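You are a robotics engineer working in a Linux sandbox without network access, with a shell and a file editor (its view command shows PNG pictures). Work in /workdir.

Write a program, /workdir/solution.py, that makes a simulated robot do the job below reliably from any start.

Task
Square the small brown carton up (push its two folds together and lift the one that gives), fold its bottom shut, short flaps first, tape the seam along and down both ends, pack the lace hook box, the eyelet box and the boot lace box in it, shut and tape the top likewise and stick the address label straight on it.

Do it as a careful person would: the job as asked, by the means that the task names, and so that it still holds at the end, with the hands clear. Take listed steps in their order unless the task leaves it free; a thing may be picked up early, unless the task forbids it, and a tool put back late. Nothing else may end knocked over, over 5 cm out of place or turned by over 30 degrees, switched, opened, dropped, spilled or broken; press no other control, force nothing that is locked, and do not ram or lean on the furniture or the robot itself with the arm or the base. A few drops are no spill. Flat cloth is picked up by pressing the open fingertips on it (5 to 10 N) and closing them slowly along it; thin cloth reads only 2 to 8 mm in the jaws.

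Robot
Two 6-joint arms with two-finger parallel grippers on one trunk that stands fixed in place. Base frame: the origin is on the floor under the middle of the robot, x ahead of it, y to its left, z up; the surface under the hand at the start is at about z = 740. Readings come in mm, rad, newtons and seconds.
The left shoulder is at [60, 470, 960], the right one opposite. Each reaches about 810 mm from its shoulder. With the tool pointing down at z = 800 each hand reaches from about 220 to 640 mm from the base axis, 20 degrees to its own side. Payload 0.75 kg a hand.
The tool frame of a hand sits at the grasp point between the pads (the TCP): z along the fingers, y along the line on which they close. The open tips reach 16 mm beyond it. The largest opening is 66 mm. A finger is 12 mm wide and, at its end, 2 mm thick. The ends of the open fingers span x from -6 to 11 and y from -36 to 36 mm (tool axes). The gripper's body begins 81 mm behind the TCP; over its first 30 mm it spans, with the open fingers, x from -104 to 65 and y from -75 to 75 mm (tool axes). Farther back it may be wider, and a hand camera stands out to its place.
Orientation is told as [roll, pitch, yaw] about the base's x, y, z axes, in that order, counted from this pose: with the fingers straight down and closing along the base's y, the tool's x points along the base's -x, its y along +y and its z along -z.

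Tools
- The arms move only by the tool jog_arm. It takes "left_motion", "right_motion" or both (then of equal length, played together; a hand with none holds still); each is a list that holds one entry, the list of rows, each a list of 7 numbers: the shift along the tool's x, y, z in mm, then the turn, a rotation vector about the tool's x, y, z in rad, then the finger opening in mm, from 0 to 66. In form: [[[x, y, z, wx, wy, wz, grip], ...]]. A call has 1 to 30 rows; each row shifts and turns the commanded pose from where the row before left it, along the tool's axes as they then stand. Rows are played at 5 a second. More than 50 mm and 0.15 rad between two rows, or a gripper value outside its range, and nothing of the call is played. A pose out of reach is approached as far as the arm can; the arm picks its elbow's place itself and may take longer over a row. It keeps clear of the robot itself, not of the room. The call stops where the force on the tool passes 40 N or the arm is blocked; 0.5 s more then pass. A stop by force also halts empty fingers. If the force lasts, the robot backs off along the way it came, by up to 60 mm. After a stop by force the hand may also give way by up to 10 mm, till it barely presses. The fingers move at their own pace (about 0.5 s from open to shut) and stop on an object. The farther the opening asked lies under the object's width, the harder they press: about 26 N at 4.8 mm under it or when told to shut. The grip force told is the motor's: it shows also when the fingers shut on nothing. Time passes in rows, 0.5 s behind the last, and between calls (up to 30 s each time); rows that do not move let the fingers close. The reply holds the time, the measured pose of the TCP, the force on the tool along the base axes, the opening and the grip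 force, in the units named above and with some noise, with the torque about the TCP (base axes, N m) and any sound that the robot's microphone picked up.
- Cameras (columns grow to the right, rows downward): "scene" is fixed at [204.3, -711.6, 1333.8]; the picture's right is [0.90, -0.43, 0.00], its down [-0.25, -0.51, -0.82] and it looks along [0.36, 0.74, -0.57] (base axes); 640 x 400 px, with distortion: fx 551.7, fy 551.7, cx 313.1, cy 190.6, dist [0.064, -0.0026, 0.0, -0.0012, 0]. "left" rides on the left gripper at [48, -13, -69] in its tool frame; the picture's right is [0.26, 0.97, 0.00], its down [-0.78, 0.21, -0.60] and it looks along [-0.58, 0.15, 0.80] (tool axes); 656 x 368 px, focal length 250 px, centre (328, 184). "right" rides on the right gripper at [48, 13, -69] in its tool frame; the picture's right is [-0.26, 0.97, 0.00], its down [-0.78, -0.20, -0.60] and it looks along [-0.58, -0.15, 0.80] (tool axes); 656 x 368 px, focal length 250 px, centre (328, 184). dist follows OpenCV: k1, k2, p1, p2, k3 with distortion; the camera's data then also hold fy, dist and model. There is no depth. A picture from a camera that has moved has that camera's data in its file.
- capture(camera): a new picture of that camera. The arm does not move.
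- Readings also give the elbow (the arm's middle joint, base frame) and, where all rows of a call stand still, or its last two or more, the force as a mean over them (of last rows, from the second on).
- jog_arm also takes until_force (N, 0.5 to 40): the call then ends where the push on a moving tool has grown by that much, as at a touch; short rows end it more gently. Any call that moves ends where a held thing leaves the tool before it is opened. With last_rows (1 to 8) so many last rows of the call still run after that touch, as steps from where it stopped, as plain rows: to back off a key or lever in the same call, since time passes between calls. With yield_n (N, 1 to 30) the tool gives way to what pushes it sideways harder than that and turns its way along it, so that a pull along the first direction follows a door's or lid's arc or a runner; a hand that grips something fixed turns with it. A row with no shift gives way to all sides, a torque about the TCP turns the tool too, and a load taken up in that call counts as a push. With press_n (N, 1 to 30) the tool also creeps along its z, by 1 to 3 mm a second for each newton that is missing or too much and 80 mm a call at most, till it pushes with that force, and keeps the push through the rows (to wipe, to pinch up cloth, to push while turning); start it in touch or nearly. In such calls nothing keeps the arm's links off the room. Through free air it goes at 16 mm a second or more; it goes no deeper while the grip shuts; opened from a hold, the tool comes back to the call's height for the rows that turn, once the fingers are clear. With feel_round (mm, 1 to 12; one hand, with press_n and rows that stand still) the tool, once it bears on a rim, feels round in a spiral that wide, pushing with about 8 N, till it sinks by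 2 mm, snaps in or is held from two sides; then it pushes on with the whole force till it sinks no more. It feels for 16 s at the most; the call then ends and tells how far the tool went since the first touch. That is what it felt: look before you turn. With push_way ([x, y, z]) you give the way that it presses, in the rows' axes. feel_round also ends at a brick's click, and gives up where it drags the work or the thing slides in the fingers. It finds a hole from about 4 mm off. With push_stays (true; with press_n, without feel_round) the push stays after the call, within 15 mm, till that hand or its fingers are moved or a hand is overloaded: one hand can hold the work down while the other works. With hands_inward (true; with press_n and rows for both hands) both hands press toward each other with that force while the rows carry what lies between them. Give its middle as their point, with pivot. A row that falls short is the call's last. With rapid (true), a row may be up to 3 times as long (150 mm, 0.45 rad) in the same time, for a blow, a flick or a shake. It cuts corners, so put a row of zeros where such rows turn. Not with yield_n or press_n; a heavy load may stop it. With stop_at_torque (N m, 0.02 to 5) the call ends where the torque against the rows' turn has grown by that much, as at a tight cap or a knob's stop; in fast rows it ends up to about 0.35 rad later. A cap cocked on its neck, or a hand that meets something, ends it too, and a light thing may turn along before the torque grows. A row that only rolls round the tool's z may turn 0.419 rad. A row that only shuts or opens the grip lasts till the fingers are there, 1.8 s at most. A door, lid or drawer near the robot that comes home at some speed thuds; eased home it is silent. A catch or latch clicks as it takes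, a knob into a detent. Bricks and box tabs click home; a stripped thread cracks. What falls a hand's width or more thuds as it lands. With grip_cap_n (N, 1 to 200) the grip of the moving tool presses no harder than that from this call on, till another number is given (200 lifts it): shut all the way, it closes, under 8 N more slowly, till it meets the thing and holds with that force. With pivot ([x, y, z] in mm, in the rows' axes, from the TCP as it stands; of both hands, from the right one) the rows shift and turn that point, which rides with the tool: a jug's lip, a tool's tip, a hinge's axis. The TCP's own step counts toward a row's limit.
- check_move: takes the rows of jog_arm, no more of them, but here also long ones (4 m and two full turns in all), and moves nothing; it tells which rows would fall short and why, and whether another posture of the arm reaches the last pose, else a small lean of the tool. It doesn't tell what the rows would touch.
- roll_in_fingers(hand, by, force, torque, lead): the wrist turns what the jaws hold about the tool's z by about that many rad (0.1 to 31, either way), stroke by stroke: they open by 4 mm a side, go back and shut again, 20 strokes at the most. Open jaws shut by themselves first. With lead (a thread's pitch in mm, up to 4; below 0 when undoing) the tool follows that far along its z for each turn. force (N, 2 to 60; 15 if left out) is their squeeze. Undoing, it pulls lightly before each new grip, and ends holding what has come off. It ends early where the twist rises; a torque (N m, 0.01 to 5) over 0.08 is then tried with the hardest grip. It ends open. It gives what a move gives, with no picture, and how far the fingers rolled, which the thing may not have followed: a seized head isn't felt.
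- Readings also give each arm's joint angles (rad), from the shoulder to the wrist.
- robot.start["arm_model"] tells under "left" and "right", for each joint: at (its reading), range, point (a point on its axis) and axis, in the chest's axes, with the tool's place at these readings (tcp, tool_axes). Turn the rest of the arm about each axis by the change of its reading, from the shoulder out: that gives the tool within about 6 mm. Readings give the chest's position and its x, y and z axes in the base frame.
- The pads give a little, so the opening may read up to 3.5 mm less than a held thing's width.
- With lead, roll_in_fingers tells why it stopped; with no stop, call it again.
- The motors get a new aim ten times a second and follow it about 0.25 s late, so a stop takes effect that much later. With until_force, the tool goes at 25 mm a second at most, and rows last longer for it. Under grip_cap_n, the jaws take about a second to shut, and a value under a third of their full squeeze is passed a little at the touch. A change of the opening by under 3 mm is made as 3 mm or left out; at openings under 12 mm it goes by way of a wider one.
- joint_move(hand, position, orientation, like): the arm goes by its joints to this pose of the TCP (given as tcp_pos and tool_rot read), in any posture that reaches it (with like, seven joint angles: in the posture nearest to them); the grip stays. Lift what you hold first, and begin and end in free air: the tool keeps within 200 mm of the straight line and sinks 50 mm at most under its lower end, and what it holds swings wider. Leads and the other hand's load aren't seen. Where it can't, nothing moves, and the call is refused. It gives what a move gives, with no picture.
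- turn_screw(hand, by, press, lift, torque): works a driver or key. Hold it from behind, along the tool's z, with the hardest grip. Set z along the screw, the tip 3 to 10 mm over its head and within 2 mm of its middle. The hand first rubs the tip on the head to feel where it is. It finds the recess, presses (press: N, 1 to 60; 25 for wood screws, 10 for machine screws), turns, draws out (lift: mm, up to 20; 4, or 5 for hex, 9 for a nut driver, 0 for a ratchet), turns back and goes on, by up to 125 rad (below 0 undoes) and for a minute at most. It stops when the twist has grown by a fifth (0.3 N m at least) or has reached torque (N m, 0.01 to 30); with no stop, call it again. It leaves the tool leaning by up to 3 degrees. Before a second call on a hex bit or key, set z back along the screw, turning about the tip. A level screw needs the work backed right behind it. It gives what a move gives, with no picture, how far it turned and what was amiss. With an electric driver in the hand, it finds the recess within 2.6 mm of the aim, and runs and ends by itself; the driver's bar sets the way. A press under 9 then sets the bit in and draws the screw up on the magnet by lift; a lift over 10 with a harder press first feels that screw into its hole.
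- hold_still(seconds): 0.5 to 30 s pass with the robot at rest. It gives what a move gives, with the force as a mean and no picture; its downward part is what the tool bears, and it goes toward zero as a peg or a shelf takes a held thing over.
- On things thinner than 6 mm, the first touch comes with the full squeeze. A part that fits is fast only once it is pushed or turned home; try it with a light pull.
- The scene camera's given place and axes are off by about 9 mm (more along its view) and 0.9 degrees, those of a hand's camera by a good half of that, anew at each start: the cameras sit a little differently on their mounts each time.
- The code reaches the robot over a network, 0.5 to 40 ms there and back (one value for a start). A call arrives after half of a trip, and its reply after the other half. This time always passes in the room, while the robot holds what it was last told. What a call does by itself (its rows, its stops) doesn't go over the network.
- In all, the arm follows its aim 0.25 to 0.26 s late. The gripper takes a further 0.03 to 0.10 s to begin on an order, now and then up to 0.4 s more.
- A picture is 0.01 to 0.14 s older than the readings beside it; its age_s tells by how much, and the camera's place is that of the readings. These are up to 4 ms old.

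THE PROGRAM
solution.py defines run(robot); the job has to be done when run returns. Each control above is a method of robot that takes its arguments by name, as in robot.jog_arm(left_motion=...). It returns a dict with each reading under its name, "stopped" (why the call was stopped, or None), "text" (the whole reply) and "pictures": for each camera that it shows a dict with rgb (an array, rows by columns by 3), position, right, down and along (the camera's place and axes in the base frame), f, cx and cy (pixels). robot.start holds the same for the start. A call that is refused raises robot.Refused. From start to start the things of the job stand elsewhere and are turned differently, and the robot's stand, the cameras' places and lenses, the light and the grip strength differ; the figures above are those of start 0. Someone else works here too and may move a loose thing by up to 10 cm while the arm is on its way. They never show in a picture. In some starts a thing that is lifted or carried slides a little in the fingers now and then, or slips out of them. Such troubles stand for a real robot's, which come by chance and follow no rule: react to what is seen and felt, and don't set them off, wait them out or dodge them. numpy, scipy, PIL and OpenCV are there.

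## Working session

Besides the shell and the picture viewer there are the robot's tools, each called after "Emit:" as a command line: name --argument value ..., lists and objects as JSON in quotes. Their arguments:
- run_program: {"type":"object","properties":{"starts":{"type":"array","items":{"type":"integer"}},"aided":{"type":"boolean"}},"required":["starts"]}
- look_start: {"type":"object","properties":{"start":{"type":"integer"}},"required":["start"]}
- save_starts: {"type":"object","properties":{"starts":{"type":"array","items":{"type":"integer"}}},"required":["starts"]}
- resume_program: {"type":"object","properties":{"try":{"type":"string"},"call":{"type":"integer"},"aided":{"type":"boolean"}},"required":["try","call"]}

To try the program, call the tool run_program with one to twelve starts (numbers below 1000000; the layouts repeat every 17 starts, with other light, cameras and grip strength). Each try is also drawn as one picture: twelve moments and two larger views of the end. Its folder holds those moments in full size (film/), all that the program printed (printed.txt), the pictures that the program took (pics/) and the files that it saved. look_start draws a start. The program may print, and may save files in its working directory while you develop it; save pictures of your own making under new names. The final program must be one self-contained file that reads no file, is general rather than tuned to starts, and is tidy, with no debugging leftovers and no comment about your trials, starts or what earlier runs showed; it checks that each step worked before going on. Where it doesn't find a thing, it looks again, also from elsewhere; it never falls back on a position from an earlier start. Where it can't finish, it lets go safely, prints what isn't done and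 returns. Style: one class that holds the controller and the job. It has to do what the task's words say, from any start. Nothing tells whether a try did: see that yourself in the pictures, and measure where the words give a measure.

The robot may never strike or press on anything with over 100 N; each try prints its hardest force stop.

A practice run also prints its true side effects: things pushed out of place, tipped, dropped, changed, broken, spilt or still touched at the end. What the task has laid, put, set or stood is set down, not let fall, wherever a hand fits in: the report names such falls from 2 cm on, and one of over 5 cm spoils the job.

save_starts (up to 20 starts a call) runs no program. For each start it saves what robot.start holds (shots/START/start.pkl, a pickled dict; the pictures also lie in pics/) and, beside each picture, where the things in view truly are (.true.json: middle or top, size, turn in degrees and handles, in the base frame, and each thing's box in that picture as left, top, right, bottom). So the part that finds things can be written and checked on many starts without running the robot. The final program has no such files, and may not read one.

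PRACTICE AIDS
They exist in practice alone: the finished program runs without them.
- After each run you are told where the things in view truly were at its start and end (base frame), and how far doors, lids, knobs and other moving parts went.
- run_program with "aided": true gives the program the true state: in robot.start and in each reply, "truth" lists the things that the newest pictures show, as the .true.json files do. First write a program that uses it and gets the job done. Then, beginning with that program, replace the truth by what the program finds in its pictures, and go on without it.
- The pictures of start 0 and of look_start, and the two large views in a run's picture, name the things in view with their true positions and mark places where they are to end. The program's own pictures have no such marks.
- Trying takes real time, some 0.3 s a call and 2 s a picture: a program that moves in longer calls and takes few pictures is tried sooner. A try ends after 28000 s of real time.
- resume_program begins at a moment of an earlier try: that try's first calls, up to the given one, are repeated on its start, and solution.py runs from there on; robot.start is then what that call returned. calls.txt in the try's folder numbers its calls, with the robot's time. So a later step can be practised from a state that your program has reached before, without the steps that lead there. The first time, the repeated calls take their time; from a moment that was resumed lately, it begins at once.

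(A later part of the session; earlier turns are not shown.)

```bash
cd /workdir && cat src/10_head.py src/20_motion.py
```

```text
"""Square up, shut, tape, fill and label the small brown carton.

Lengths are in mm and forces in N. Joint angles are in rad, all other angles in degrees. A pose is a tuple
(position, axes) or (position, axes, force that the tool is to exert), in the base frame.
"""
from contextlib import contextmanager, suppress
from functools import partial
from itertools import product
from types import SimpleNamespace as Record

import cv2
import numpy as np
from scipy.ndimage import map_coordinates
from scipy.optimize import least_squares
from scipy.spatial.transform import Rotation

X, Y, Z = np.eye(3)
UPRIGHT = np.c_[X, Z, -Y]
TABLE = 740.0

# The arms: shoulder, upper arm, forearm and hand, with six joints each.
SIDE = {'left': -1, 'right': 1}
UPPER_ARM, ELBOW_OFFSET, FOREARM, HAND = np.hypot(300, 60), np.arctan2(60, 300), 300.0, 200.0
JOINT_LOW = np.array([-3.054, -1.815, 0.035, -3.054, -1.8326, -3.054])
JOINT_HIGH = np.array([1.75, 1.2217, 3.1067, 3.054, 2.199, 3.054])
JOINT_STEP = np.array([0.08, 0.08, 0.08, 0.13, 0.13, 0.14])
STIFFNESS = np.array([280, 240, 350, 55, 120, 14.0])  # N m per rad
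FRICTION = np.array([3.3, 9, 8, 4.4, 5, 3.4]) / 1000  # rad by which a moving joint trails
SAG = np.array([0, 2.8, 1.4, 8, 2.5, 0]) / 1000  # rad per N m of the arm's own weight
DOWN = np.diag([-1.0, 1, -1])
FINGERTIP = np.array([3, 0, 17.0])

# Spheres (x, y, z, radius) in tool axes that cover a finger and the rest of the hand.
FINGER_SPHERES = np.array([[3, 2, 12, 6], [2, 4, 0, 9], [1, 6, -15, 13], [0, 6, -32, 19], [0, 6, -52, 25]], float)
HAND_SPHERES = np.array([[0, y, -85, 21] for y in (-58, -30, 0, 30, 58)] + [
    [54, 12, -82, 16], [54, -12, -82, 16], [32, 0, -98, 19], [-55, 0, -118, 25], [-92, 8, -119, 29],
    [-92, -8, -119, 29], [-10, 0, -120, 35], [-10, 0, -157, 35]], float)

# Places (middle, half size) that the arms keep out of: table, own base and mast, leaflet and wall.
ROOM = [((400, 0, TABLE - 200), (900, 1500, 200)), ((-40, 0, 650), (200, 900, 192)), ((-200, 0, 1200), (220, 200, 600)),
        ((820, -190, 900), (200, 230, 200)), ((920, 0, 1000), (200, 1500, 600))]

# Colours as (log red/green, log blue/green), counted from those of the green mat.
COLOURS = {'mat': [(0, 0)], 'card': [(0.42, -0.175)], 'white': [(0.21, 0.16)], 'red': [(1.15, 0.03)],
           'amber': [(0.54, -0.45), (0.66, -0.75)], 'yellow': [(0.44, -1.15), (0.42, -0.75)], 'green': [(-0.32, -0.36)],
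           'blue': [(-0.12, 0.58)], 'cloth': [(0.85, -0.3)]}

# The carton's half length, half width and half height between its creases, its flaps and its card.
LONG, SHORT, HIGH, FLAP, CARD = 100.0, 70.0, 50.5, 70.0, 3.5
GOODS = {'lace hook box': ('blue', (80, 50, 35)), 'eyelet box': ('yellow', (70, 50, 32)),
         'boot lace box': ('green', (115, 44, 30))}
# Where the carton is best worked on (x, y, yaw), and how far it may be placed off that.
FOLDING_SPOT, BOTTOM_SPOT, TOP_SPOT, TURNED_YAW = (350, -185, 92), (369, -180, 35), (364, -180, 53), 25
SHIFTS = sorted((np.hypot(x, y) / 12 + abs(yaw) / 4, (x, y, yaw))
                for x, y, yaw in product(range(-120, 121, 10), range(-120, 121, 10), (0, 4, -4, 8, -8)))
RIGHTMOST_SPOT, BOARD_SHIFT = (370, -200, 43), 38
BOARD, LABEL, FEEDER = (140, 250, 9), (114, 76, 0.4), (118, 120, 75)

# Where the goods go in the carton (see by_carton), their lean on the way in, and the grasp's dip and offset.
STOWAGE = {'lace hook box': Record(along=-32, across=17, depth=94.5, lean=10, grasp=(66, 20)),
           'eyelet box': Record(along=29, across=19, depth=94.5, lean=-10, grasp=(66, 18)),
           'boot lace box': Record(along=-6, across=0, depth=60.5, lean=0, grasp=(76, 22))}
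PASSING_GRASPS = [(heading, dip, beyond, depth) for dip, beyond, depth in ((70, 0, 2), (55, 0, 2), (45, -15, 4), (36, -22, 6))
                  for heading in (0, 180)]
PASSING_SPOTS = sorted(product(range(260, 440, 20), range(-100, 120, 20), (0, -30, 30, -60, 60)),
                       key=lambda spot: abs(spot[0] - 300) / 8 + abs(spot[1] + 20) + abs(spot[2]) / 2)
LABEL_GRASPS = list(product((40, 30, 48, 0, 15), (20, 28), (90, -90)))

# How each hand folds a flap: which one, how far aside, and choices for its dip (at first, at last) and its roll.
SHORT_PUSHERS = {'right': (3, 0, [(35, 42), (50, 55)], (180, 0)), 'left': (1, 0, [(35, 42)], (0, 180))}
LONG_PUSHERS = {'right': (0, 10, [(45, 55), (58, 66)], (180, 0)), 'left': (2, 28, [(38, 36)], (0,))}

# Where the left hand holds the shut flaps (see holding): astride the seam, and beside it.
ON_SEAM, BY_SEAM = (-52, -2, 0, -25), (0, 55, 0, 0)

# How a short flap is folded: the opening, and the leading fingertip's place inside and above the flap's crease.
FOLDING = [(12, -34, 53), (21, 4, 56), (36, 26, 49), (51, 42, 35), (66, 52, 17)]
STRADDLING = 66, 53, -31

# Ways to set the hands at the lying carton, in order of liking.
STOPS = [*product((0, 15, -15, 30, -30), (46, 50, 54), (90, -90)), (45, 46, -90), (-45, 46, 90)]
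ROLLS = [(90,), (-90,)]
CLAMP_ROLLS = 0, -12, -24, 30, 55
RAISINGS = list(product((0, 20, -20, 35), (12, 20, 27)))

# The tape gun in its own axes: x from handle to nose, z along the axle of the roll.
GUN_ROLL, GUN_ROLLER, GUN_GRIP = np.array([33.5, 7, 0]), np.array([141.5, -50.5, 0]), np.array([-77, -17.5, -3])
GUN_WEIGHT, GUN_DROOP = 4.9, 7.1
GUN_LEAN = 2.5  # toward the side to which the handle's end, under the gripper's body, keeps it from swinging
GUN_PUSH, GUN_TWIST = 8, 7  # a firm push of the roller on a wall, and how far that twists the gun in the fingers
FAR_STARTS = (78, -45), (75, -45), (72, -45), (69, -36)  # the gun's pitch, and the roller's height from the top
NEAR_PITCHES = 38, 40, 41.5
PRESSINGS = [(0.45, 0), (0.6, 0), (0.75, 0), (0.9, 0), (1.05, 0), (1.2, 0), (1.1, 13), (1.1, -13), (1.1, -30), (1.1, 30),
             (1.5, 0), (1.5, 13), (1.5, -13)]  # how firmly the roller is pressed on, and how far aside of its aim
WALL = LONG + CARD + 12  # from the carton's middle to the roller's axle, with the roller on an end wall


# ---------------------------------------------------------------------------------------------------- geometry

def unit(v):
    return np.asarray(v, float) / np.linalg.norm(v)


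def level(azimuth):
    """The level direction at this angle from x."""
    return np.array([np.cos(np.radians(azimuth)), np.sin(np.radians(azimuth)), 0])


def bearing(v):
    return np.degrees(np.arctan2(v[1], v[0]))


def wrap(angle, period=360):
    return (angle + period / 2) % period - period / 2


def blend(a, b, angle):
    """The direction a, turned by the angle toward b."""
    return a * np.cos(np.radians(angle)) + b * np.sin(np.radians(angle))


def spin(axis, rad):
    """Rotations about base axis 0, 1 or 2, for one angle or an array of them."""
    i, j = (axis + 1) % 3, (axis + 2) % 3
    m = np.zeros(np.shape(rad) + (3, 3))
    m[..., axis, axis] = 1
    m[..., i, i] = m[..., j, j] = np.cos(rad)
    m[..., j, i], m[..., i, j] = np.sin(rad), -np.sin(rad)
    return m


def turn(vector):
    """The rotation with this rotation vector."""
    return Rotation.from_rotvec(np.radians(vector)).as_matrix()


def yawed(angle):
    return spin(2, np.radians(angle))


def rotvec(axes):
    return Rotation.from_matrix(axes).as_rotvec()


def frame(z, x):
    """Tool axes with this z, and with x as near to the given direction as can be."""
    y = unit(np.cross(z, x))
    return np.c_[np.cross(y, unit(z)), y, unit(z)]


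def pointing(azimuth, dip, roll=0):
    """Tool axes that point this way and this far under level; at roll 0 the hand's camera is underneath."""
    return yawed(azimuth) @ spin(1, np.radians(dip - 90)) @ DOWN @ yawed(roll)


def tip_at(point, axes, tip=FINGERTIP):
    """The pose that puts a point of the tool at a point of the room."""
    return point - axes @ tip, axes


def shifted(pose, by):
    return (pose[0] + by, *pose[1:])


def relative(place, pose):
    """A pose, told in the axes of a place."""
    return place[1].T @ (pose[0] - place[0]), place[1].T @ pose[1]


def absolute(place, pose):
    """A pose that is told in the axes of a place, told in the base frame."""
    return place[0] + place[1] @ pose[0], place[1] @ pose[1]


def between(a, b, step=25, twist=7):
    """Poses on the straight way from a to b, without a."""
    w = rotvec(b[1] @ a[1].T)
    n = int(max(np.linalg.norm(b[0] - a[0]) / step, np.degrees(np.linalg.norm(w)) / twist)) + 1
    return divide(a, b, n)


def divide(a, b, n):
    t = np.arange(1, n + 1)[:, None] / n
    return list(zip(a[0] + (b[0] - a[0]) * t, Rotation.from_rotvec(rotvec(b[1] @ a[1].T) * t).as_matrix() @ a[1]))


# -------------------------------------------------------------------------------------------------- kinematics

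def other(hand):
    return 'left' if hand == 'right' else 'right'


def shoulder(hand):
    return np.array([60, -470.0 * SIDE[hand], 960])


def chain(hand, q):
    """Where the links are at joint angles q (one set or many)."""
    s, q = SIDE[hand], np.asarray(q).T
    waist = spin(2, s * q[0])
    fore = waist @ spin(1, q[1] + q[2])
    rolled = fore @ spin(2, s * q[3])
    axes = rolled @ spin(1, q[4]) @ spin(2, s * q[5])
    elbow = shoulder(hand) + UPPER_ARM * (waist @ spin(1, q[1] + ELBOW_OFFSET))[..., 2]
    wrist = elbow + FOREARM * fore[..., 2]
    hinges = [s * waist[..., 2], waist[..., 1], waist[..., 1], s * fore[..., 2], rolled[..., 1], s * axes[..., 2]]
    return Record(tcp=wrist + HAND * axes[..., 2], axes=axes, elbow=elbow, wrist=wrist, hinges=np.array(hinges))


def forward(hand, q):
    links = chain(hand, q)
    return links.tcp, links.axes


def jacobian(hand, q, point=None):
    """How each joint shifts a point that rides on the tool, and turns the tool."""
    links = chain(hand, q)
    pivots = np.array([shoulder(hand)] * 2 + [links.elbow] + [links.wrist] * 3)
    return np.c_[np.cross(links.hinges, (links.tcp if point is None else point) - pivots), links.hinges].T


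def inverse(hand, poses, bend):
    """Joint angles along the poses, with the wrist bent to this side (1 or -1); NaN where they are too far."""
    s, axes = SIDE[hand], np.array([pose[1] for pose in poses])
    d = np.array([pose[0] for pose in poses]) - HAND * axes[..., 2] - shoulder(hand)
    cosine = ((d ** 2).sum(1) - UPPER_ARM ** 2 - FOREARM ** 2) / (2 * UPPER_ARM * FOREARM)
    elbow = np.arccos(np.where(np.abs(cosine) <= 1, cosine, np.nan))
    waist = np.arctan2(d[:, 1], d[:, 0])
    upper = (np.arctan2(np.hypot(d[:, 0], d[:, 1]), d[:, 2])
             - np.arctan2(FOREARM * np.sin(elbow), UPPER_ARM + FOREARM * np.cos(elbow)))
    m = (spin(2, waist) @ spin(1, upper + elbow)).transpose(0, 2, 1) @ axes
    first = np.unwrap(np.arctan2(bend * m[:, 1, 2], bend * m[:, 0, 2]))
    last = np.unwrap(np.arctan2(bend * m[:, 2, 1], -bend * m[:, 2, 0]))
    return np.c_[s * waist, upper - ELBOW_OFFSET, elbow + ELBOW_OFFSET, s * first,
                 bend * np.arccos(np.clip(m[:, 2, 2], -1, 1)), s * last]


def row_count(a, b):
    """How many rows it takes from joint angles a to b."""
    return np.abs((b - a) / JOINT_STEP).max(-1)


def joint_line(a, b):
    """Small joint steps from a to b; the rolling joints rest while the wrist is so straight that poses can't steer them."""
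    fine = np.linspace(a, b, 60)
    share = np.cumsum(np.clip(np.abs(fine[:, 4]) / 0.15 - 1.5, 1e-6, 1))
    fine[:, 3::2] = a[3::2] + np.outer((share - share[0]) / np.ptp(share), (b - a)[3::2])
    done = np.r_[0, row_count(fine[:-1], fine[1:]).cumsum()]
    marks = np.linspace(0, done[-1], int(done[-1]) + 2)[1:]
    return np.stack([np.interp(marks, done, angles) for angles in fine.T], 1)


def give(hand, q, sense, loads):
    """How far beyond q to aim the soft joints, for friction in this sense, weight, and loads (point, force)."""
    links = chain(hand, q)

    def torque(point, force):
        return jacobian(hand, q, point)[:3].T @ force / 1000

    weight = torque(links.wrist + links.axes @ [-15, 0, 90], 9 * Z)
    weight[:3] += torque((links.elbow + links.wrist) / 2, 9 * Z)[:3]
    weight[:2] += torque((links.elbow + shoulder(hand)) / 2, 8 * Z)[:2]
    friction = FRICTION + [0, 0.0013 * abs(weight[1]), 0, 0, 0, 0]
    load = sum(torque(links.tcp + links.axes @ point, force) for point, force in loads)
    return sense * friction + weight * SAG + load / STIFFNESS


# ------------------------------------------------------------------------- shapes: lists of convex sets of points

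CORNERS = np.array(list(product((0, 1), repeat=3)), float)


def brick(low, high):
    return low + CORNERS * np.subtract(high, low)


def block(size, shift=0):
    """A box that stands on the origin, or this far along x from it."""
    return brick((shift - size[0] / 2, -size[1] / 2, 0), (shift + size[0] / 2, size[1] / 2, size[2]))


def drum(middle, radius, low, high):
    return np.array([middle + radius * level(a) + Z * z for a in range(0, 360, 15) for z in (low, high)])


def placed(parts, origin, axes):
    return [origin + part @ axes.T for part in parts]


def dots(parts):
    """Points spread over the edges and faces of the parts."""
    points = np.vstack([(part[:, None] * t + part * (1 - t)).reshape(-1, 3) for part in parts for t in (0.25, 0.5)])
    return points[np.unique(np.round(points / 12) @ [1e6, 1e3, 1], return_index=True)[1]]


def gaps(points, boxes):
    """The distance from each box (middles, half sizes, axes) to each point; below 0 for a point inside it."""
    middles, halves, axes = boxes
    beyond = np.abs(points[..., None, :, :] @ axes - middles[:, None] @ axes) - halves[:, None]
    return np.linalg.norm(np.maximum(beyond, 0), axis=-1) + np.minimum(beyond.max(-1), 0)


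def tube(skew, upper, lower):
    """The carton about its middle, long sides along x; flaps are listed from the -y side, anticlockwise."""
    corners = [X * LONG * a + level(skew) * SHORT * b for a, b in ((-1, -1), (1, -1), (1, 1), (-1, 1), (-1, -1))]
    parts = []
    for i, (a, b) in enumerate(zip(corners, corners[1:])):
        along, high = unit(b - a), HIGH - CARD * (i % 2)
        out = np.cross(along, Z)
        parts.append(a - Z * high + CORNERS @ [b - a, out * CARD, Z * 2 * high])
        for up, angle in ((Z, min(upper[i], 90)), (-Z, lower[i])):
            edges = [b - a - 3 * along, blend(up, -out, angle) * FLAP, blend(out, up, angle) * CARD]
            parts.append(a + 1.5 * along + up * high + CORNERS @ edges)
    return parts


def lying_carton(at):
    """at: x, y and yaw of the wall on the table, and the angle to which the carton is open."""
    angle = np.clip(at[3], 0, 135)
    middle = np.r_[at[:2], TABLE + CARD] + blend(level(at[2]), Z, angle) * SHORT
    return placed(tube(angle, [0] * 4, [0] * 4), middle, yawed(at[2]) @ UPRIGHT)


def upturned_carton(at):
    """at: x, y, yaw, the angle of the corners, and the angles of the four flaps on top; it stands on the others."""
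    return placed(tube(at[3], at[4:8], [0] * 4), np.r_[at[:2], TABLE + FLAP + HIGH], yawed(at[2]))


def upright_carton(at):
    return placed(tube(at[3], at[4:8], [90] * 4), np.r_[at[:2], TABLE + CARD + HIGH - 1], yawed(at[2]))
< truncated lines 331-451 >
...h tool is to exert at each step."""
        rows = {hand: [] for hand in paths}
        for i in range(len(next(iter(paths.values())))):
            ends = {}
            for hand, path in paths.items():
                if pushes:
                    self.arm[hand].push = pushes[hand][i]
                ends[hand] = forward(hand, self.order(hand, path[i]))
            count = max(len(between(self.arm[hand].command, end, 48, 8.3)) for hand, end in ends.items())
            for hand, end in ends.items():
                arm = self.arm[hand]
                for p, axes in divide(arm.command, end, count):
                    back = arm.command[1].T
                    rows[hand].append(np.r_[back @ (p - arm.command[0]), rotvec(back @ axes), arm.grip].tolist())
                    arm.command = p, axes
        for first in range(0, len(rows[hand]), 30):
            self.call('jog_arm', **{hand + '_motion': [rows[hand][first:first + 30]] for hand in rows})
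            self.heed(rows)

    def play(self, **poses):
        """Pass through equally long lists of poses."""
        paths = {}
        for hand, way in poses.items():
            now = self.arm[hand].goal
            paths[hand] = path = inverse(hand, way, np.sign(now[4]))
            if not (self.reserve(hand, path).min() > 0 and np.abs(np.diff([now, *path], axis=0)).max() < 0.9):
                raise Unreachable(f'the {hand} arm cannot reach its place')
        self.follow(paths, {hand: [pose[2] if len(pose) > 2 else np.zeros(3) for pose in way]
                            for hand, way in poses.items()})

    def move(self, step=25, rows=1, **targets):
        """Go straight to the poses, by at most this step a row, and change the push evenly on the way."""
        count = max(rows, *(len(between(self.aim(hand), pose, step)) for hand, pose in targets.items()))
        ways = {}
        for hand, pose in targets.items():
            pushes = np.linspace(self.arm[hand].push, pose[2] if len(pose) > 2 else np.zeros(3), count + 1)[1:]
            ways[hand] = [(*at, push) for at, push in zip(divide(self.aim(hand), pose, count), pushes)]
        self.play(**ways)

    def nudge(self, hand, by, step=25):
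        self.move(step, **{hand: shifted(self.aim(hand), by)})

    def settle(self, *hands, within=1.5):
        """In free air: trim the command till the joints are at their goal."""
        for _ in range(3):
            errors = {hand: self.arm[hand].goal - self.joints(hand) for hand in hands}
            off = [hand for hand in hands if np.linalg.norm(self.miss(hand)) > within or np.abs(errors[hand]).max() > 0.012]
            if not off:
                return
            for hand in off:
                arm, error = self.arm[hand], errors[hand]
                large = np.abs(error) > within / 1000
                arm.bias = np.clip(arm.bias + 0.8 * error * large, -0.05, 0.05)
                arm.sense = np.where(large, arm.sense + 0.7 * (np.sign(error) - arm.sense), arm.sense)
            self.follow({hand: [self.arm[hand].goal] for hand in off})

    def set_down(self, hand, rest, above=20):
        """From this far above a pose, lower the hand till its load stands, or a little below the pose."""
        self.move(15, **{hand: shifted(rest, above * Z)})
        self.settle(hand)
        for height in range(above - 8, -6, -4):
            self.move(4, **{hand: shifted(rest, height * Z)})
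            if self.miss(hand)[2] > 5:
                return self.move(4, **{hand: shifted(rest, (height + 3) * Z)})

    def fingers(self, hand, opening):
        """Open or shut the fingers, and give the width at which they end."""
        self.arm[hand].grip = float(opening)
        with suppress(Slipped):
            self.follow({hand: [self.arm[hand].goal] * 7})
        return self.width(hand)

    def wait(self, seconds):
        return self.call('hold_still', seconds=seconds)

    # ------------------------------------------------------------------------------------------------ planning

    def spheres(self, hand, path, opening):
        """Middles and radii of spheres that cover the arm (the first ten), its hand and its load along a path."""
        links = chain(hand, path)
        finger = FINGER_SPHERES + [0, opening / 2, 0, 0]
        local = np.vstack([finger, finger * [1, -1, 1, 1], HAND_SPHERES, self.arm[hand].spheres])
        upper = [shoulder(hand) + (links.elbow - shoulder(hand)) * t for t in (0, 0.33, 0.66, 1)]
        fore = [links.elbow + (links.wrist - links.elbow) * t for t in (0.2, 0.4, 0.55, 0.7, 0.85, 1)]
        carried = links.tcp[:, None] + local[:, :3] @ links.axes.transpose(0, 2, 1)
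        return np.concatenate([np.stack(upper + fore, 1), carried], 1), np.r_[62, [42] * 3, [35] * 6, local[:, 3]]

    def obstacles(self, ignore=()):
        """Upright boxes (middles, half sizes, axes) round the room's fixtures and the parts of all known things."""
        boxes = [(middle, half, np.eye(3)) for middle, half in ROOM['table' in ignore:]]
        for name, thing in self.things.items():
            if name not in ignore:
                axes = yawed(thing.at[2])
                for part in (thing.bulk or thing.shape)(thing.at):
                    low, high = (part @ axes).min(0), (part @ axes).max(0)
                    boxes.append((axes @ (low + high) / 2, (high - low) / 2, axes))
        arms = {hand: self.spheres(hand, arm.goal[None], arm.grip) for hand, arm in self.arm.items()
                if hand not in ignore}
        return Record(boxes=[np.array(column) for column in zip(*boxes)], arms=arms)

    def reserve(self, hand, path):
        """At each step of a path, by how much the joint that is nearest to a limit could still turn."""
        readings = path - self.arm[hand].offset
        return np.minimum(readings - JOINT_LOW, JOINT_HIGH - readings).min(1)

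    def clearances(self, hand, path, obstacles, opening=None):
        """For each step of a joint path, the clearance from each obstacle and from each limit of the arm."""
        points, radii = self.spheres(hand, path, self.arm[hand].grip if opening is None else opening)
        rooms = [(gaps(points[:, 2:], obstacles.boxes) - radii[2:]).min(2)]

        def apart(a, a_radii, b, b_radii):
            return (np.linalg.norm(a[:, :, None] - b[:, None], axis=3) - a_radii[:, None] - b_radii).min((1, 2))

        rooms += [apart(points, radii, *arm) for name, arm in obstacles.arms.items() if name != hand]
        rooms.append(apart(points[:, 10:], radii[10:], points[:, :7], radii[:7]))
        rooms.append(300 * self.reserve(hand, path) - 8)
        stretch = np.linalg.norm(points[:, 9] - shoulder(hand), axis=1)
        outward = UPPER_ARM * np.sin(path[:, 1] + ELBOW_OFFSET) + FOREARM * np.sin(path[:, 1] + path[:, 2])
        rooms += [stretch - 125, 2 * (602 - stretch), (outward - 25) / 2]
        return np.nan_to_num(np.column_stack(rooms), nan=-1000)

    def room(self, hand, path, obstacles, opening=None):
        return self.clearances(hand, path, obstacles, opening).min(1)

    def leeway(self, parts, *ignore, fixtures=True):
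        """How far the parts keep from all things but those named, the room's fixtures and the table's edge."""
        points, boxes = dots(parts), self.obstacles((*ignore, *SIDE)).boxes
        room = gaps(points, [column[1 if fixtures else len(ROOM):] for column in boxes]).min()
        return min(room, points[:, 0].min() - 185, points[:, 0].mean() - self.edge - 45) if fixtures else room

    @contextmanager
    def supposing(self, name, at):
        """Plan as if a thing were at another place."""
        thing = self.things[name]
        before, thing.at = thing.at, at
        try:
            yield
        finally:
            thing.at = before

    def choose(self, hand, options, ignore=(), opening=None, enough=12):
        """Of (choice, poses) in order of liking, the first that has room all along, else the roomiest.

        Gives the choice, the joint angles for its first pose, and its least room.
        """
        obstacles, best = self.obstacles(ignore), Record(room=-np.inf, choice=None)
        for choice, poses in options:
            way = poses[:1] + [pose for a, b in zip(poses, poses[1:]) for pose in between(a, b)]
            paths = [inverse(hand, way, bend) for bend in (1, -1)]
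            for path in sorted(paths, key=lambda path: np.abs(path[:, [3, 5]]).max(0).sum()):
                if self.reserve(hand, path).min() > 0:
                    room = min(self.room(hand, path, obstacles, opening).min(), 200 * np.abs(path[:, 4]).min() - 25)
                    if room > best.room + 2:
                        best = Record(choice=choice, start=path[0], end=path[-1], room=room)
                    if best.room >= enough:
                        return best
        return best

    def least_room(self):
        """The spheres and boxes are ample, so a step that has failed may cut into them more each time."""
        return -4 - 7 * min(self.retries, 3)

    def prepare(self, hand, options, ignore=(), opening=None, enough=12):
        """Choose among the options and go to the first pose of the chosen one."""
        best = self.choose(hand, options, ignore, opening, enough)
        if best.room < self.least_room():
            raise RuntimeError(f'there is no room for the {hand} hand')
        self.travel(hand, best.start, opening)
        return best.choice

    def route(self, hand, goal, opening, direct=True):
        """A joint path to the goal that keeps clear of everything: straight, or by via points found from both ends.

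        A load stays over the table and is tipped little more than at the ends. The demands ease as the search goes on.
        """
        arm, obstacles, margin = self.arm[hand], self.obstacles(), 36
        ends = np.array([arm.goal, goal])
        at_ends = self.clearances(hand, ends, obstacles, opening)
        is_thing = np.isin(np.arange(at_ends.shape[1]), range(len(ROOM), len(obstacles.boxes[0])))

        def carried_well(path):
            links, slack = chain(hand, np.vstack([ends, path])), 0.36 - 0.015 * min(margin, 18)
            tilts, ahead = links.axes[:, 2] @ arm.grasp[1][2], links.tcp[:, 0]
            return (0.75 * tilts[:2].min() - slack < tilts.min() and tilts.max() < tilts[:2].max() + 3 * slack
                    and (margin < 20 or ahead.min() > min(self.edge + 130, ahead[:2].min() - 8)))

        def free(a, b):
            path = joint_line(a, b)
            if arm.held and not carried_well(path) or np.abs(np.diff(np.r_[a[3], path[:, 3]])) @ (np.abs(path[:, 4]) < 0.2) > 0.1:
                return False
            wanted = np.where(is_thing, margin, min(margin, 18))
            growth = row_count(path[:, None], ends)[..., None] * np.maximum(1, wanted / 6 - 2)
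            return (self.clearances(hand, path, obstacles, opening) >= np.minimum(wanted, (at_ends - 1 + growth).min(1))).all()

        def length(vias):
            return sum(row_count(a, b) + 10 * (a[4] * b[4] < 0) for a, b in zip(vias, vias[1:]))

        def extended(tree, via):
            nearest = sorted(tree, key=lambda vias: length(vias) + 1.5 * length([vias[-1], via]))[:3]
            return next(([*vias, via] for vias in nearest if free(vias[-1], via)), None)

        trees, found = [[[end]] for end in ends], [ends] if direct and free(*ends) else []
        for attempt in range(0 if found else 1000):
            margin = np.interp(attempt, (0, 160, 1000), (36, 18, 5.5))
            via = self.via_point(hand, ends, min(1.0, 0.3 + attempt / 150))
            if abs(via[4]) > 0.3 and free(via, via):
                head, tail = grown = [extended(tree, via) for tree in trees]
                for tree, vias in zip(trees, grown):
                    tree += [vias] if vias else []
                found += [head + tail[-2::-1]] if head and tail else []
            if found and attempt > 70:
                break
        if not found:
            raise RuntimeError(f'there is no free way for the {hand} arm')
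        vias = min(found, key=length)
        return np.vstack([joint_line(a, b) for a, b in zip(vias, vias[1:])])

    def via_point(self, hand, ends, scale):
        """Random joint angles above one end of a route, or off its middle."""
        if self.random.random() < 0.5:
            q = ends[self.random.integers(2)]
            lift = (Z + self.random.normal(0, 0.4, 3)) * self.random.uniform(0, 260) * scale
            via = inverse(hand, [shifted(forward(hand, q), lift)], np.sign(q[4]))[0]
            return np.r_[via[:3], q[3:]] if abs(via[4]) < 0.3 or np.abs(via - q)[3:].max() > 0.7 else via
        middle = ends[0] + (ends[1] - ends[0]) * self.random.random(6)
        return middle + scale * self.random.normal([0, -0.4, 0, 0, 0, 0], [0.3, 0.4, 0.4, 0.8, 0.8, 0.8])

    def travel(self, hand, goal, opening=None):
        """Go to these joint angles round all that is in the way, and set the fingers meanwhile."""
        arm = self.arm[hand]
        for attempt in range(4):
            path = self.route(hand, goal, max(arm.grip, opening or 0), attempt == 0)
            arm.bias, arm.push = np.zeros(6), np.zeros(3)
            with suppress(Unreachable):
                if arm.adrift:
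                    self.anchor(hand)
                arm.grip = arm.grip if opening is None else float(opening)
                self.follow({hand: np.vstack([path, goal])})
                if np.abs(self.joints(hand) - goal).max() < 0.2:
                    if arm.adrift:
                        self.anchor(hand)
                        self.follow({hand: [goal]})
                    return
            self.resync(hand)
        raise RuntimeError(f'the {hand} arm did not get to its place')

    def withdraw(self, hand, distance=110):
        """Draw the hand away from what it is at, by the roomiest straight way."""
        pose, obstacles, bend = self.aim(hand), self.obstacles(), np.sign(self.arm[hand].goal[4])
        ways = [divide(pose, shifted(pose, distance * unit(up * Z - back * pose[1][:, 2])), 6)
                for up, back in ((1, 0), (1, 1), (0, 1))]
        rooms = [np.minimum(self.room(hand, inverse(hand, way, bend), obstacles), 20).sum() for way in ways]
        self.play(**{hand: ways[np.argmax(rooms)]})

    def park(self, hand):
        """Take a hand out of the way, high up on its own side and out of the scene camera's line of sight."""
        spots = np.array([[waist, lean, elbow, 0, 1.2, 0] for waist in (0, -0.4, -0.8)
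                          for lean, elbow in ((-0.45, 1.9), (-1.0, 2.4))])
        sight = np.linspace(self.nominal['scene'][0], (400, -150, 820), 20)
        off_sight = np.linalg.norm(self.spheres(hand, spots, 66)[0][:, 3:, None] - sight, axis=3).min((1, 2))
        merit = np.minimum(off_sight, 170) + 10 * np.minimum(self.room(hand, spots, self.obstacles()), 30)
        self.travel(hand, spots[merit.argmax()])
```

```bash
cd /workdir && cat src/30_vision.py src/40_survey.py
```

```text
    # -------------------------------------------------------------------------------------------------- pictures

    def snap(self, camera):
        """A new picture, freed of distortion and of the camera's colour cast."""
        picture = self.robot.capture(camera=camera)['pictures'][camera]
        rgb = picture['rgb']
        place = picture['position'], np.c_[picture['right'], picture['down'], picture['along']]
        view = Record(camera=camera, f=picture['f'], centre=np.array([picture['cx'], picture['cy']]), scores={},
                      weight=1.0 if camera in SIDE else 0.35)
        if 'dist' in picture:
            matrix = np.array([[view.f, 0, picture['cx']], [0, picture['fy'], picture['cy']], [0, 0, 1]])
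            rgb = cv2.undistort(rgb, matrix, np.array(picture['dist']), None, matrix * [1, view.f / picture['fy'], 1])
        if camera in SIDE:
            p, axes = self.read_pose(camera)
            point, turned = self.nominal.setdefault(camera, (axes.T @ (place[0] - p), axes.T @ place[1]))
            view.q = self.read_joints(camera, tip_at(place[0], place[1] @ turned.T, point))
        self.nominal.setdefault(camera, place)
        smooth = cv2.GaussianBlur(rgb.astype(np.float32), (0, 0), 0.8) + 4
        view.chroma, view.bright = np.log(smooth[..., [0, 2]] / smooth[..., [1]]), smooth.max(2)
        mat = (view.chroma[..., 0] < -0.1) & (view.chroma[..., 1] < 0.05) & (view.bright > 60) & (view.bright < 250)
        known = self.mat_colour.setdefault(camera, [])
        view.white = 1.2 * np.median(view.bright[mat]) if mat.mean() > 0.03 else 190
        if mat.mean() > 0.03:
            known.append(np.median(view.chroma[mat], 0))
        view.chroma -= np.median(known, 0) if known else (-0.25, -0.2)
        return view

    def lens(self, view):
        """Where the camera truly was, and its axes."""
        mount, (p, axes) = self.mount[view.camera], self.nominal[view.camera]
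        p, axes = p + mount[:3], turn(mount[3:]) @ axes
        if view.camera == 'scene':
            return p, axes
        tcp, tool = forward(view.camera, view.q + self.arm[view.camera].offset)
        return tcp + tool @ p, tool @ axes

    @staticmethod
    def project(view, lens, points):
        local = (points - lens[0]) @ lens[1]
        return view.centre + view.f * local[..., :2] / np.maximum(local[..., 2:], 1)

    @staticmethod
    def evidence(view, colours):
        """For each pixel: 1 where it has one of the colours, -1 where it has not, 0 where the dark robot may be."""
        if colours not in view.scores:
            away = {name: np.min([np.hypot(view.chroma[..., 0] - a, view.chroma[..., 1] - b) for a, b in shades], 0)
                    for name, shades in COLOURS.items()}
            light, score = view.bright / view.white, -1

            def nearness(names):
                own, rest = ([away[name] for name in away if (name in names) == wanted] for wanted in (True, False))
                return np.clip((np.min(rest, 0) - np.min(own, 0)) / 0.25, -1, 1)

            grey = nearness({'white'})
            if set(colours) - {'white'}:
                score = nearness(set(colours) - {'white'}) * np.clip((view.bright - 32) / 22, 0, 1)
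                score *= np.where(grey > 0, np.clip(10 * light - 4.5, 0, 1), 1)
            if 'white' in colours:
                white = np.minimum(grey, np.clip((light - 0.92) / 0.2, -(len(colours) == 1), 1))
                if len(colours) == 2:
                    white[open_ground((grey > 0) & (light > 0.7), score > 0.3)] = -1
                score = np.maximum(score, white)
            view.scores[colours] = score.astype(np.float32)
        return view.scores[colours]

    def outlines(self, view, lens, parts):
        """The outline of each part in the picture, and each of its corners as a mix of the part's points."""
        found = []
        for part in parts:
            depth, mix = (part - lens[0]) @ lens[1][:, 2] - 12, np.eye(len(part))
            if depth.min() < 0:
                i, j = np.nonzero((depth[:, None] >= 0) & (depth < 0))
                t = (depth[i] / (depth[i] - depth[j]))[:, None]
                mix = np.vstack([mix[depth >= 0], mix[i] * (1 - t) + mix[j] * t])
            pixels = self.project(view, lens, mix @ part).astype(np.float32)
            hull = cv2.convexHull(pixels, returnPoints=False)[:, 0] if len(mix) else []
            found.append((pixels[hull], mix[hull]))
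        return found

    @staticmethod
    def silhouette(view, outlines):
        mask = np.zeros(view.bright.shape, np.uint8)
        for pixels, _ in outlines:
            if len(pixels):
                cv2.fillConvexPoly(mask, np.round(pixels * 8).astype(np.int32), 1, shift=3)
        return mask

    def share(self, views, colours, parts):
        """Of the pixels in which the parts should show, the share that has the colours."""
        scores = np.concatenate([self.evidence(view, colours)[self.silhouette(
            view, self.outlines(view, self.lens(view), parts)) > 0] for view in views])
        return (scores > 0.3).sum() / max(20, (np.abs(scores) > 0.3).sum())

    def edges(self, view, colours, parts, reach):
        """Pair points on the silhouette's rim with the picture's edges within this many pixels of them."""
        lens, points = self.lens(view), np.vstack(parts)
        outlines, first, mixes, normals = self.outlines(view, lens, parts), 0, [np.zeros((0, len(points)))], [[0, 0]]
        for part, (pixels, mix) in zip(parts, outlines):
            for i in range(len(pixels)):
                side = pixels[i] - pixels[i - 1]
                count = int(min(np.hypot(*side) / 5 + 0.6, 70))
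                t = (np.arange(count)[:, None] + 0.5) / max(count, 1)
                mixes.append(np.zeros((count, len(points))))
                mixes[-1][:, first:first + len(part)] = mix[i - 1] * (1 - t) + mix[i] * t
                normals += [np.array([side[1], -side[0]]) / (np.hypot(*side) + 1e-9)] * count
            first += len(part)
        mix, normal = np.vstack(mixes), np.reshape(normals[1:], (-1, 2))
        pixel = self.project(view, lens, mix @ points)
        rim = map_coordinates(self.silhouette(view, outlines), (pixel + 1.8 * normal).T[::-1], order=0, cval=1) == 0
        mix, normal, pixel = mix[rim], normal[rim], pixel[rim]
        offsets = np.arange(-reach - 3, reach + 3.1, 0.5)
        line = pixel[:, None] + normal[:, None] * offsets[:, None]
        profile = map_coordinates(self.evidence(view, colours), line.T[::-1], order=1).T
        window = np.lib.stride_tricks.sliding_window_view(profile, 13, axis=1)
        inner, outer = window[..., :5].mean(2), window[..., 8:].mean(2)
        fall = np.minimum(inner, -outer)
        best = (fall - 0.25 * np.abs(offsets[6:-6]) / reach - 0.3 * np.abs(window[..., 6])).argmax(1)
        each = np.arange(len(best))
        good = fall[each, best] > 0.4
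        crossing = offsets[6 + best] + 0.25 * np.clip(window[each, best, 2:11].sum(1), -4, 4)
        middle = window[:, window.shape[1] // 2]
        in_sight = good | (np.minimum(np.abs(middle[:, 1]), np.abs(middle[:, 11])) > 0.5)
        return Record(view=view, mix=mix[good], normal=normal[good], in_sight=in_sight.sum(),
                      level=((pixel * normal).sum(1) + crossing)[good])

    def slips(self, edges, parts):
        """By how many pixels the rim of the parts lies off each edge."""
        pixels = self.project(edges.view, self.lens(edges.view), edges.mix @ np.vstack(parts))
        return (pixels * edges.normal).sum(1) - edges.level

    def align(self, views, colours, shape, guess, spread, reaches):
        """Fit a shape's parameters to the edges; gives them, and the share of the rim in sight that lies on one."""
        free, at = np.flatnonzero(spread), np.array(guess, float)
        scale = np.array(spread, float)[free]

        def residuals(values):
            at[free] = values
            parts = shape(at)
            slips = [self.slips(edges, parts) * edges.view.weight / max(1, reach / 5) for edges in paired]
            soft = np.concatenate(slips)
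            return np.r_[np.sign(soft) * np.sqrt(np.log1p(soft ** 2)), 2 * (values - np.take(guess, free)) / scale]

        for reach in reaches:
            paired = [self.edges(view, colours, shape(at), reach) for view in views]
            at[free] = least_squares(residuals, at[free].copy(), x_scale=scale, diff_step=None, max_nfev=12).x
        close = sum((np.abs(self.slips(edges, shape(at))) < 2).sum() * edges.view.weight for edges in paired)
        return at, close / max(25, sum(edges.in_sight * edges.view.weight for edges in paired))

    def climb(self, views, colours, shape, guess, spread):
        """Shift a shape's parameters step by step till it covers as much of its colours as it can; flaps also leap."""
        lenses = [self.lens(view) for view in views]

        def cover(at):
            parts = shape(at)
            return sum(view.weight * float(np.vdot(self.evidence(view, colours), self.silhouette(
                view, self.outlines(view, lens, parts)))) for view, lens in zip(views, lenses))

        at, best = np.array(guess, float), cover(guess)
        for size in (1, 0.5, 6, 3, 1, 0.5, 0.25, 0.12, 0.06):
            for _ in range(8):
                before = best
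                for i, sign in product(np.flatnonzero(spread)[4 * (size > 1):], (1, -1)):
                    trial = at + np.eye(len(at))[i] * sign * size * spread[i]
                    trial[4:] = np.clip(trial[4:], -25, 90)
                    value = cover(trial)
                    if value > best + 15 * size:
                        at, best = trial, value
                if best == before:
                    break
        return at

    def plan_view(self, views, colours, z):
        """The evidence as it falls on a level plane over the table, in cells of 5 mm; also the cells' places."""
        cells = np.stack(np.meshgrid(np.arange(160, 720, 5.0), np.arange(-800, 520, 5.0), [z], indexing='ij'), 3)[:, :, 0]
        seen = np.array([map_coordinates(self.evidence(view, colours), self.project(
            view, self.lens(view), cells).T[::-1], order=1).T for view in views])
        return seen.sum(0) / np.maximum(np.abs(seen).sum(0), 1), cells

    def scan(self, views, thing):
        """Search the table for the place and yaw at which a thing that shows all the marking colours fits best."""
        z = min(np.vstack(thing.shape(thing.at))[:, 2].max() - 3, TABLE + 80)
        seen, cells = self.plan_view(views, thing.colours, z)
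        marked = [np.maximum(self.plan_view(views, (mark,), z)[0], 0) for mark in thing.marks]
        best = -np.inf, thing.at
        for yaw in thing.yaws:
            inside = np.zeros((121, 121), np.uint8)
            for part in thing.shape(np.r_[0, 0, yaw, thing.at[3:]]):
                cv2.fillConvexPoly(inside, cv2.convexHull(np.round(part[:, 1::-1] / 5 + 60).astype(np.int32)), 1)
            near = cv2.dilate(inside, np.ones((7, 7), np.uint8))
            match = cv2.filter2D(seen, -1, 1.5 * inside - 0.5 * near, borderType=cv2.BORDER_CONSTANT)
            for mark in marked:
                match *= np.minimum(1, cv2.filter2D(mark, -1, near / (0.15 * inside.sum())))
            if match.max() > best[0]:
                best = match.max(), np.r_[cells.reshape(-1, 3)[match.argmax(), :2], yaw, thing.at[3:]]
        return best[1]

    def measure(self, views, thing, guess):
        """Fit a thing to the views, starting from a guess; gives the fit and its support."""
        rough = np.maximum(self.climb(views, thing.colours, thing.shape, guess, thing.spread), thing.least)
        at, support = self.align(views, thing.colours, thing.shape, rough, thing.spread, (7, 4, 3))
        return np.maximum(at, thing.least), support

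    def vantage(self, hand, target, azimuth, dip, distance, roll=0):
        """The pose from which the hand's camera sees the target in this direction, clear of the fingers."""
        axes = pointing(azimuth, dip, roll) @ spin(1, np.radians(14))
        return tip_at(target - distance * pointing(azimuth, dip)[:, 2], axes, np.array([48, 13 * SIDE[hand], -69]))

    def peek(self, hand, target, azimuth, dip, distance):
        """A picture of the target from as near to this direction and distance as the arm gets."""
        changes = product((0, 15, -15, 35, -35, 60, -60, 90, -90), (0, 12, -12, 25, -25), (0, 40, -40, 90, 160),
                          (0, 30, -30, 70, -70))
        ranked = sorted(changes, key=lambda change: np.abs(change) @ [1, 1.2, 0.35, 0.5])
        self.prepare(hand, ((None, [self.vantage(hand, target, azimuth + a, dip + b, distance + c, roll)])
                            for a, b, c, roll in ranked), enough=20)
        return self.snap(hand)

    # ---------------------------------------------------------------------------------------------------- survey

    def calibration_poses(self, hand, count):
        """Joint angles, as different from each other as can be, at which the hand's camera sees the flat carton."""
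        carton, obstacles, usable = self.things['carton'].at, self.obstacles(), []
        for _ in range(2500):
            target = np.r_[carton[:2], TABLE] + yawed(carton[2]) @ self.random.uniform([-70, -80, 0], [210, 80, 0])
            pose = self.vantage(hand, target, *self.random.uniform([-180, 35, 200, -180], [180, 90, 430, 180]))
            q = inverse(hand, [pose], self.random.choice([1, -1]))
            if np.isfinite(q).all() and abs(q[0, 4]) > 0.3 and self.room(hand, q, obstacles)[0] > 25:
                usable.append(q[0])
        usable, chosen = np.array(usable), [self.arm[hand].goal]
        for _ in range(count):
            nearest = np.linalg.norm((usable[:, None] - chosen) * [2, 2, 2, 1, 1.5, 1], axis=2).min(1)
            chosen.append(usable[nearest.argmax()])
        for i in range(1, count):
            chosen[i:] = sorted(chosen[i:], key=lambda q: row_count(chosen[i - 1], q))
        return chosen[1:]

    def calibrate(self, views):
        """Find the joints' offsets and the cameras' mounts from views of the flat carton; gives the fit's support."""
        carton = self.things['carton']

        def shape(values):
            self.mount = dict(zip(self.mount, values[3:21].reshape(3, 6).copy()))
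            for hand, offset in zip(SIDE, np.radians(values[21:]).reshape(2, 6)):
                arm = self.arm[hand]
                arm.goal, arm.offset = arm.goal + offset - arm.offset, offset
            return carton.shape(np.r_[values[:3], carton.at[3]])

        spread = [40, 40, 8] + [15, 15, 15, 1.5, 1.5, 1.5] + [12, 12, 12, 1, 1, 1] * 2 + [2, 1, 1, 5, 5, 5] * 2
        values, support = self.align(views, carton.colours, shape, np.r_[carton.at[:3], np.zeros(30)], spread,
                                     (45, 30, 20, 12, 7, 4, 3))
        shape(values)
        carton.at[:3] = values[:3]
        return support

    def overview(self, hand, spread=0):
        """Pictures of a hand's half of the table, taken from a little elsewhere if a spread is given."""
        side, views = SIDE[hand], []
        for x, y in {'left': ((320, 170), (490, 170), (330, 0)), 'right': ((320, -500), (490, -500))}[hand]:
            target = np.r_[[x, y] + self.random.normal(0, spread, 2), TABLE + 30]
            views.append(self.peek(hand, target, side * self.random.normal(12, spread), 70, 370))
        return views

    def add(self, name, shape, at, marks=(), more=(), spread=(12, 12, 8, 0), yaws=range(-90, 90, 10), bulk=None):
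        """Enter a thing: its shape, the parameters of that and their spread, its colours, and what it fills."""
        self.things[name] = Record(shape=shape, at=np.array(at, float), spread=spread, marks=marks, colours=marks + more,
                                   yaws=yaws, bulk=bulk, least=-np.inf)
        return self.things[name]

    def base_under(self, name, at):
        """What one of the goods would stand on at this place, and how high: the table, the board or another of them."""
        bases = [(TABLE, name)]
        for base, size in [('board', BOARD), *((box, GOODS[box][1]) for box in GOODS if box != name and box in self.things)]:
            middle, axes = self.place_of(base)
            if (np.abs((at[:2] - middle[:2]) @ axes[:2, :2]) < np.divide(size[:2], 2)).all():
                bases.append((middle[2] + size[2], base))
        return max(bases)[::-1]

    def recognise(self, name, views, *guesses):
        """Fit a thing to the views from these guesses on, and take the best fit if they bear it out."""
        thing = self.things[name]
        at, support = max((self.measure(views, thing, guess) for guess in guesses), key=lambda fit: fit[1])
        if name in GOODS and 'board' in self.things and self.base_under(name, at)[1] != at[3]:
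            at, support = self.measure(views, thing, np.r_[at[:3], self.base_under(name, at)[1]])
        share = self.share(views, thing.colours, thing.shape(at))
        if share > 0.52 and support > max(0.1, 1.12 - share) if name in GOODS else share > 0.6 and support > 0.45:
            thing.at = at
        return thing.at is at

    def find(self, name, views, hand):
        """Search the table for a thing; if these views do not show it well, look again from elsewhere."""
        for attempt in range(4):
            if self.recognise(name, views, self.scan(views, self.things[name])):
                return
            views = self.overview(hand, 40) + (self.overview(other(hand), 40) if attempt else [])
        raise RuntimeError(f'the {name} was not found')

    def refresh(self, name, views, hand, slides=(0,)):
        """Measure a thing anew, or search for it if it has gone; gives how far it is from where it was thought.

        The slides tell how far it may have been pushed along its length.
        """
        thing = self.things[name]
        before = thing.at
        guesses = [np.r_[before[:2] + slide * level(before[2])[:2], before[2:]] for slide in slides]
        if not self.recognise(name, views, *guesses):
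            self.find(name, views, hand)
        return np.linalg.norm(thing.at[:2] - before[:2]) + 1.5 * abs(wrap(thing.at[2] - before[2], 180))

    def inspect(self, name, *hands, dip=50, distance=380, slides=(0,)):
        """Measure a thing with these hands' cameras and the scene camera; gives the views."""
        middle, views = np.vstack(self.things[name].shape(self.things[name].at)).mean(0), []
        for hand in hands:
            views.append(self.peek(hand, middle, bearing(middle - shoulder(hand)), dip, distance))
            self.park(hand)
        views.append(self.snap('scene'))
        self.refresh(name, views, hands[0], slides)
        return views

    def reach_for(self, hand, name, way, choices, opening, ignore=()):
        """Go to the start of the best way to a thing, and again as long as it is then seen elsewhere; gives the way."""
        for _ in range(4):
            choice = self.prepare(hand, ((choice, way(*choice)) for choice in choices), (name, *ignore), opening)
            goal = self.arm[hand].goal
            if self.refresh(name, [self.snap(hand)], hand) < 15 and self.arm[hand].goal is goal:
                return way(*choice)
        raise RuntimeError(f'the {name} does not stay in its place')

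    def survey(self):
        """Calibrate on the flat carton, then find everything else."""
        self.add('unknown', resting([block((520, 1400, 85))]), (450, -100, 0, TABLE))
        for camera in self.mount:
            self.snap(camera)
        for hand in SIDE:
            self.park(hand)
        carton = self.add('carton', lying_carton, (400, 0, 0, 2), ('card',), ('amber',), yaws=range(-175, 0, 5))
        for _ in range(3):
            views = [self.snap('scene')]
            self.find('carton', views, 'right')
            for hand in SIDE:
                for q in self.calibration_poses(hand, 11):
                    with suppress(RuntimeError):
                        self.travel(hand, q)
                        views.append(self.snap(hand))
                self.park(hand)
            views.append(self.snap('scene'))
            before, after = (self.measure([view], carton, carton.at)[0] for view in (views[0], views[-1]))
            if np.abs(before - after).max() < 4 and self.calibrate(views[:-1]) > 0.7:
                break
        else:
            raise RuntimeError('the cameras could not be calibrated')
        left, right = self.overview('left') + views[-1:], self.overview('right') + views[-1:]
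        mat, cells = self.plan_view(views + left + right, ('mat',), TABLE)
        self.edge = cells[np.argmax((mat[:, np.abs(cells[0, :, 1] + 200) < 400] > 0.3).mean(1) > 0.35), 0, 0]
        for name, (colour, size) in GOODS.items():
            self.add(name, resting([block(size)]), (400, 0, 0, TABLE + BOARD[2]), (colour, 'white'))
            self.find(name, left, 'left')
        board = self.add('board', resting([block(BOARD)]), (400, 0, 0, TABLE), ('card',))
        board.at = self.measure(left, board, np.r_[self.things['eyelet box'].at[:3], TABLE])[0]
        self.add('label', resting([block(LABEL)]), (400, 0, 0, TABLE + FEEDER[2]), ('white',),
                 bulk=resting([block(LABEL), block(FEEDER, 25) - Z * FEEDER[2]]))
        self.find('label', left, 'left')
        self.add('tape gun', resting(GUN_BODY[:2]), (400, 0, 0, TABLE + 29), ('red', 'amber'), ('cloth',),
                 yaws=range(-60, 61, 10), bulk=resting(GUN_BODY))
        self.find('tape gun', right, 'right')
        del self.things['unknown']
```

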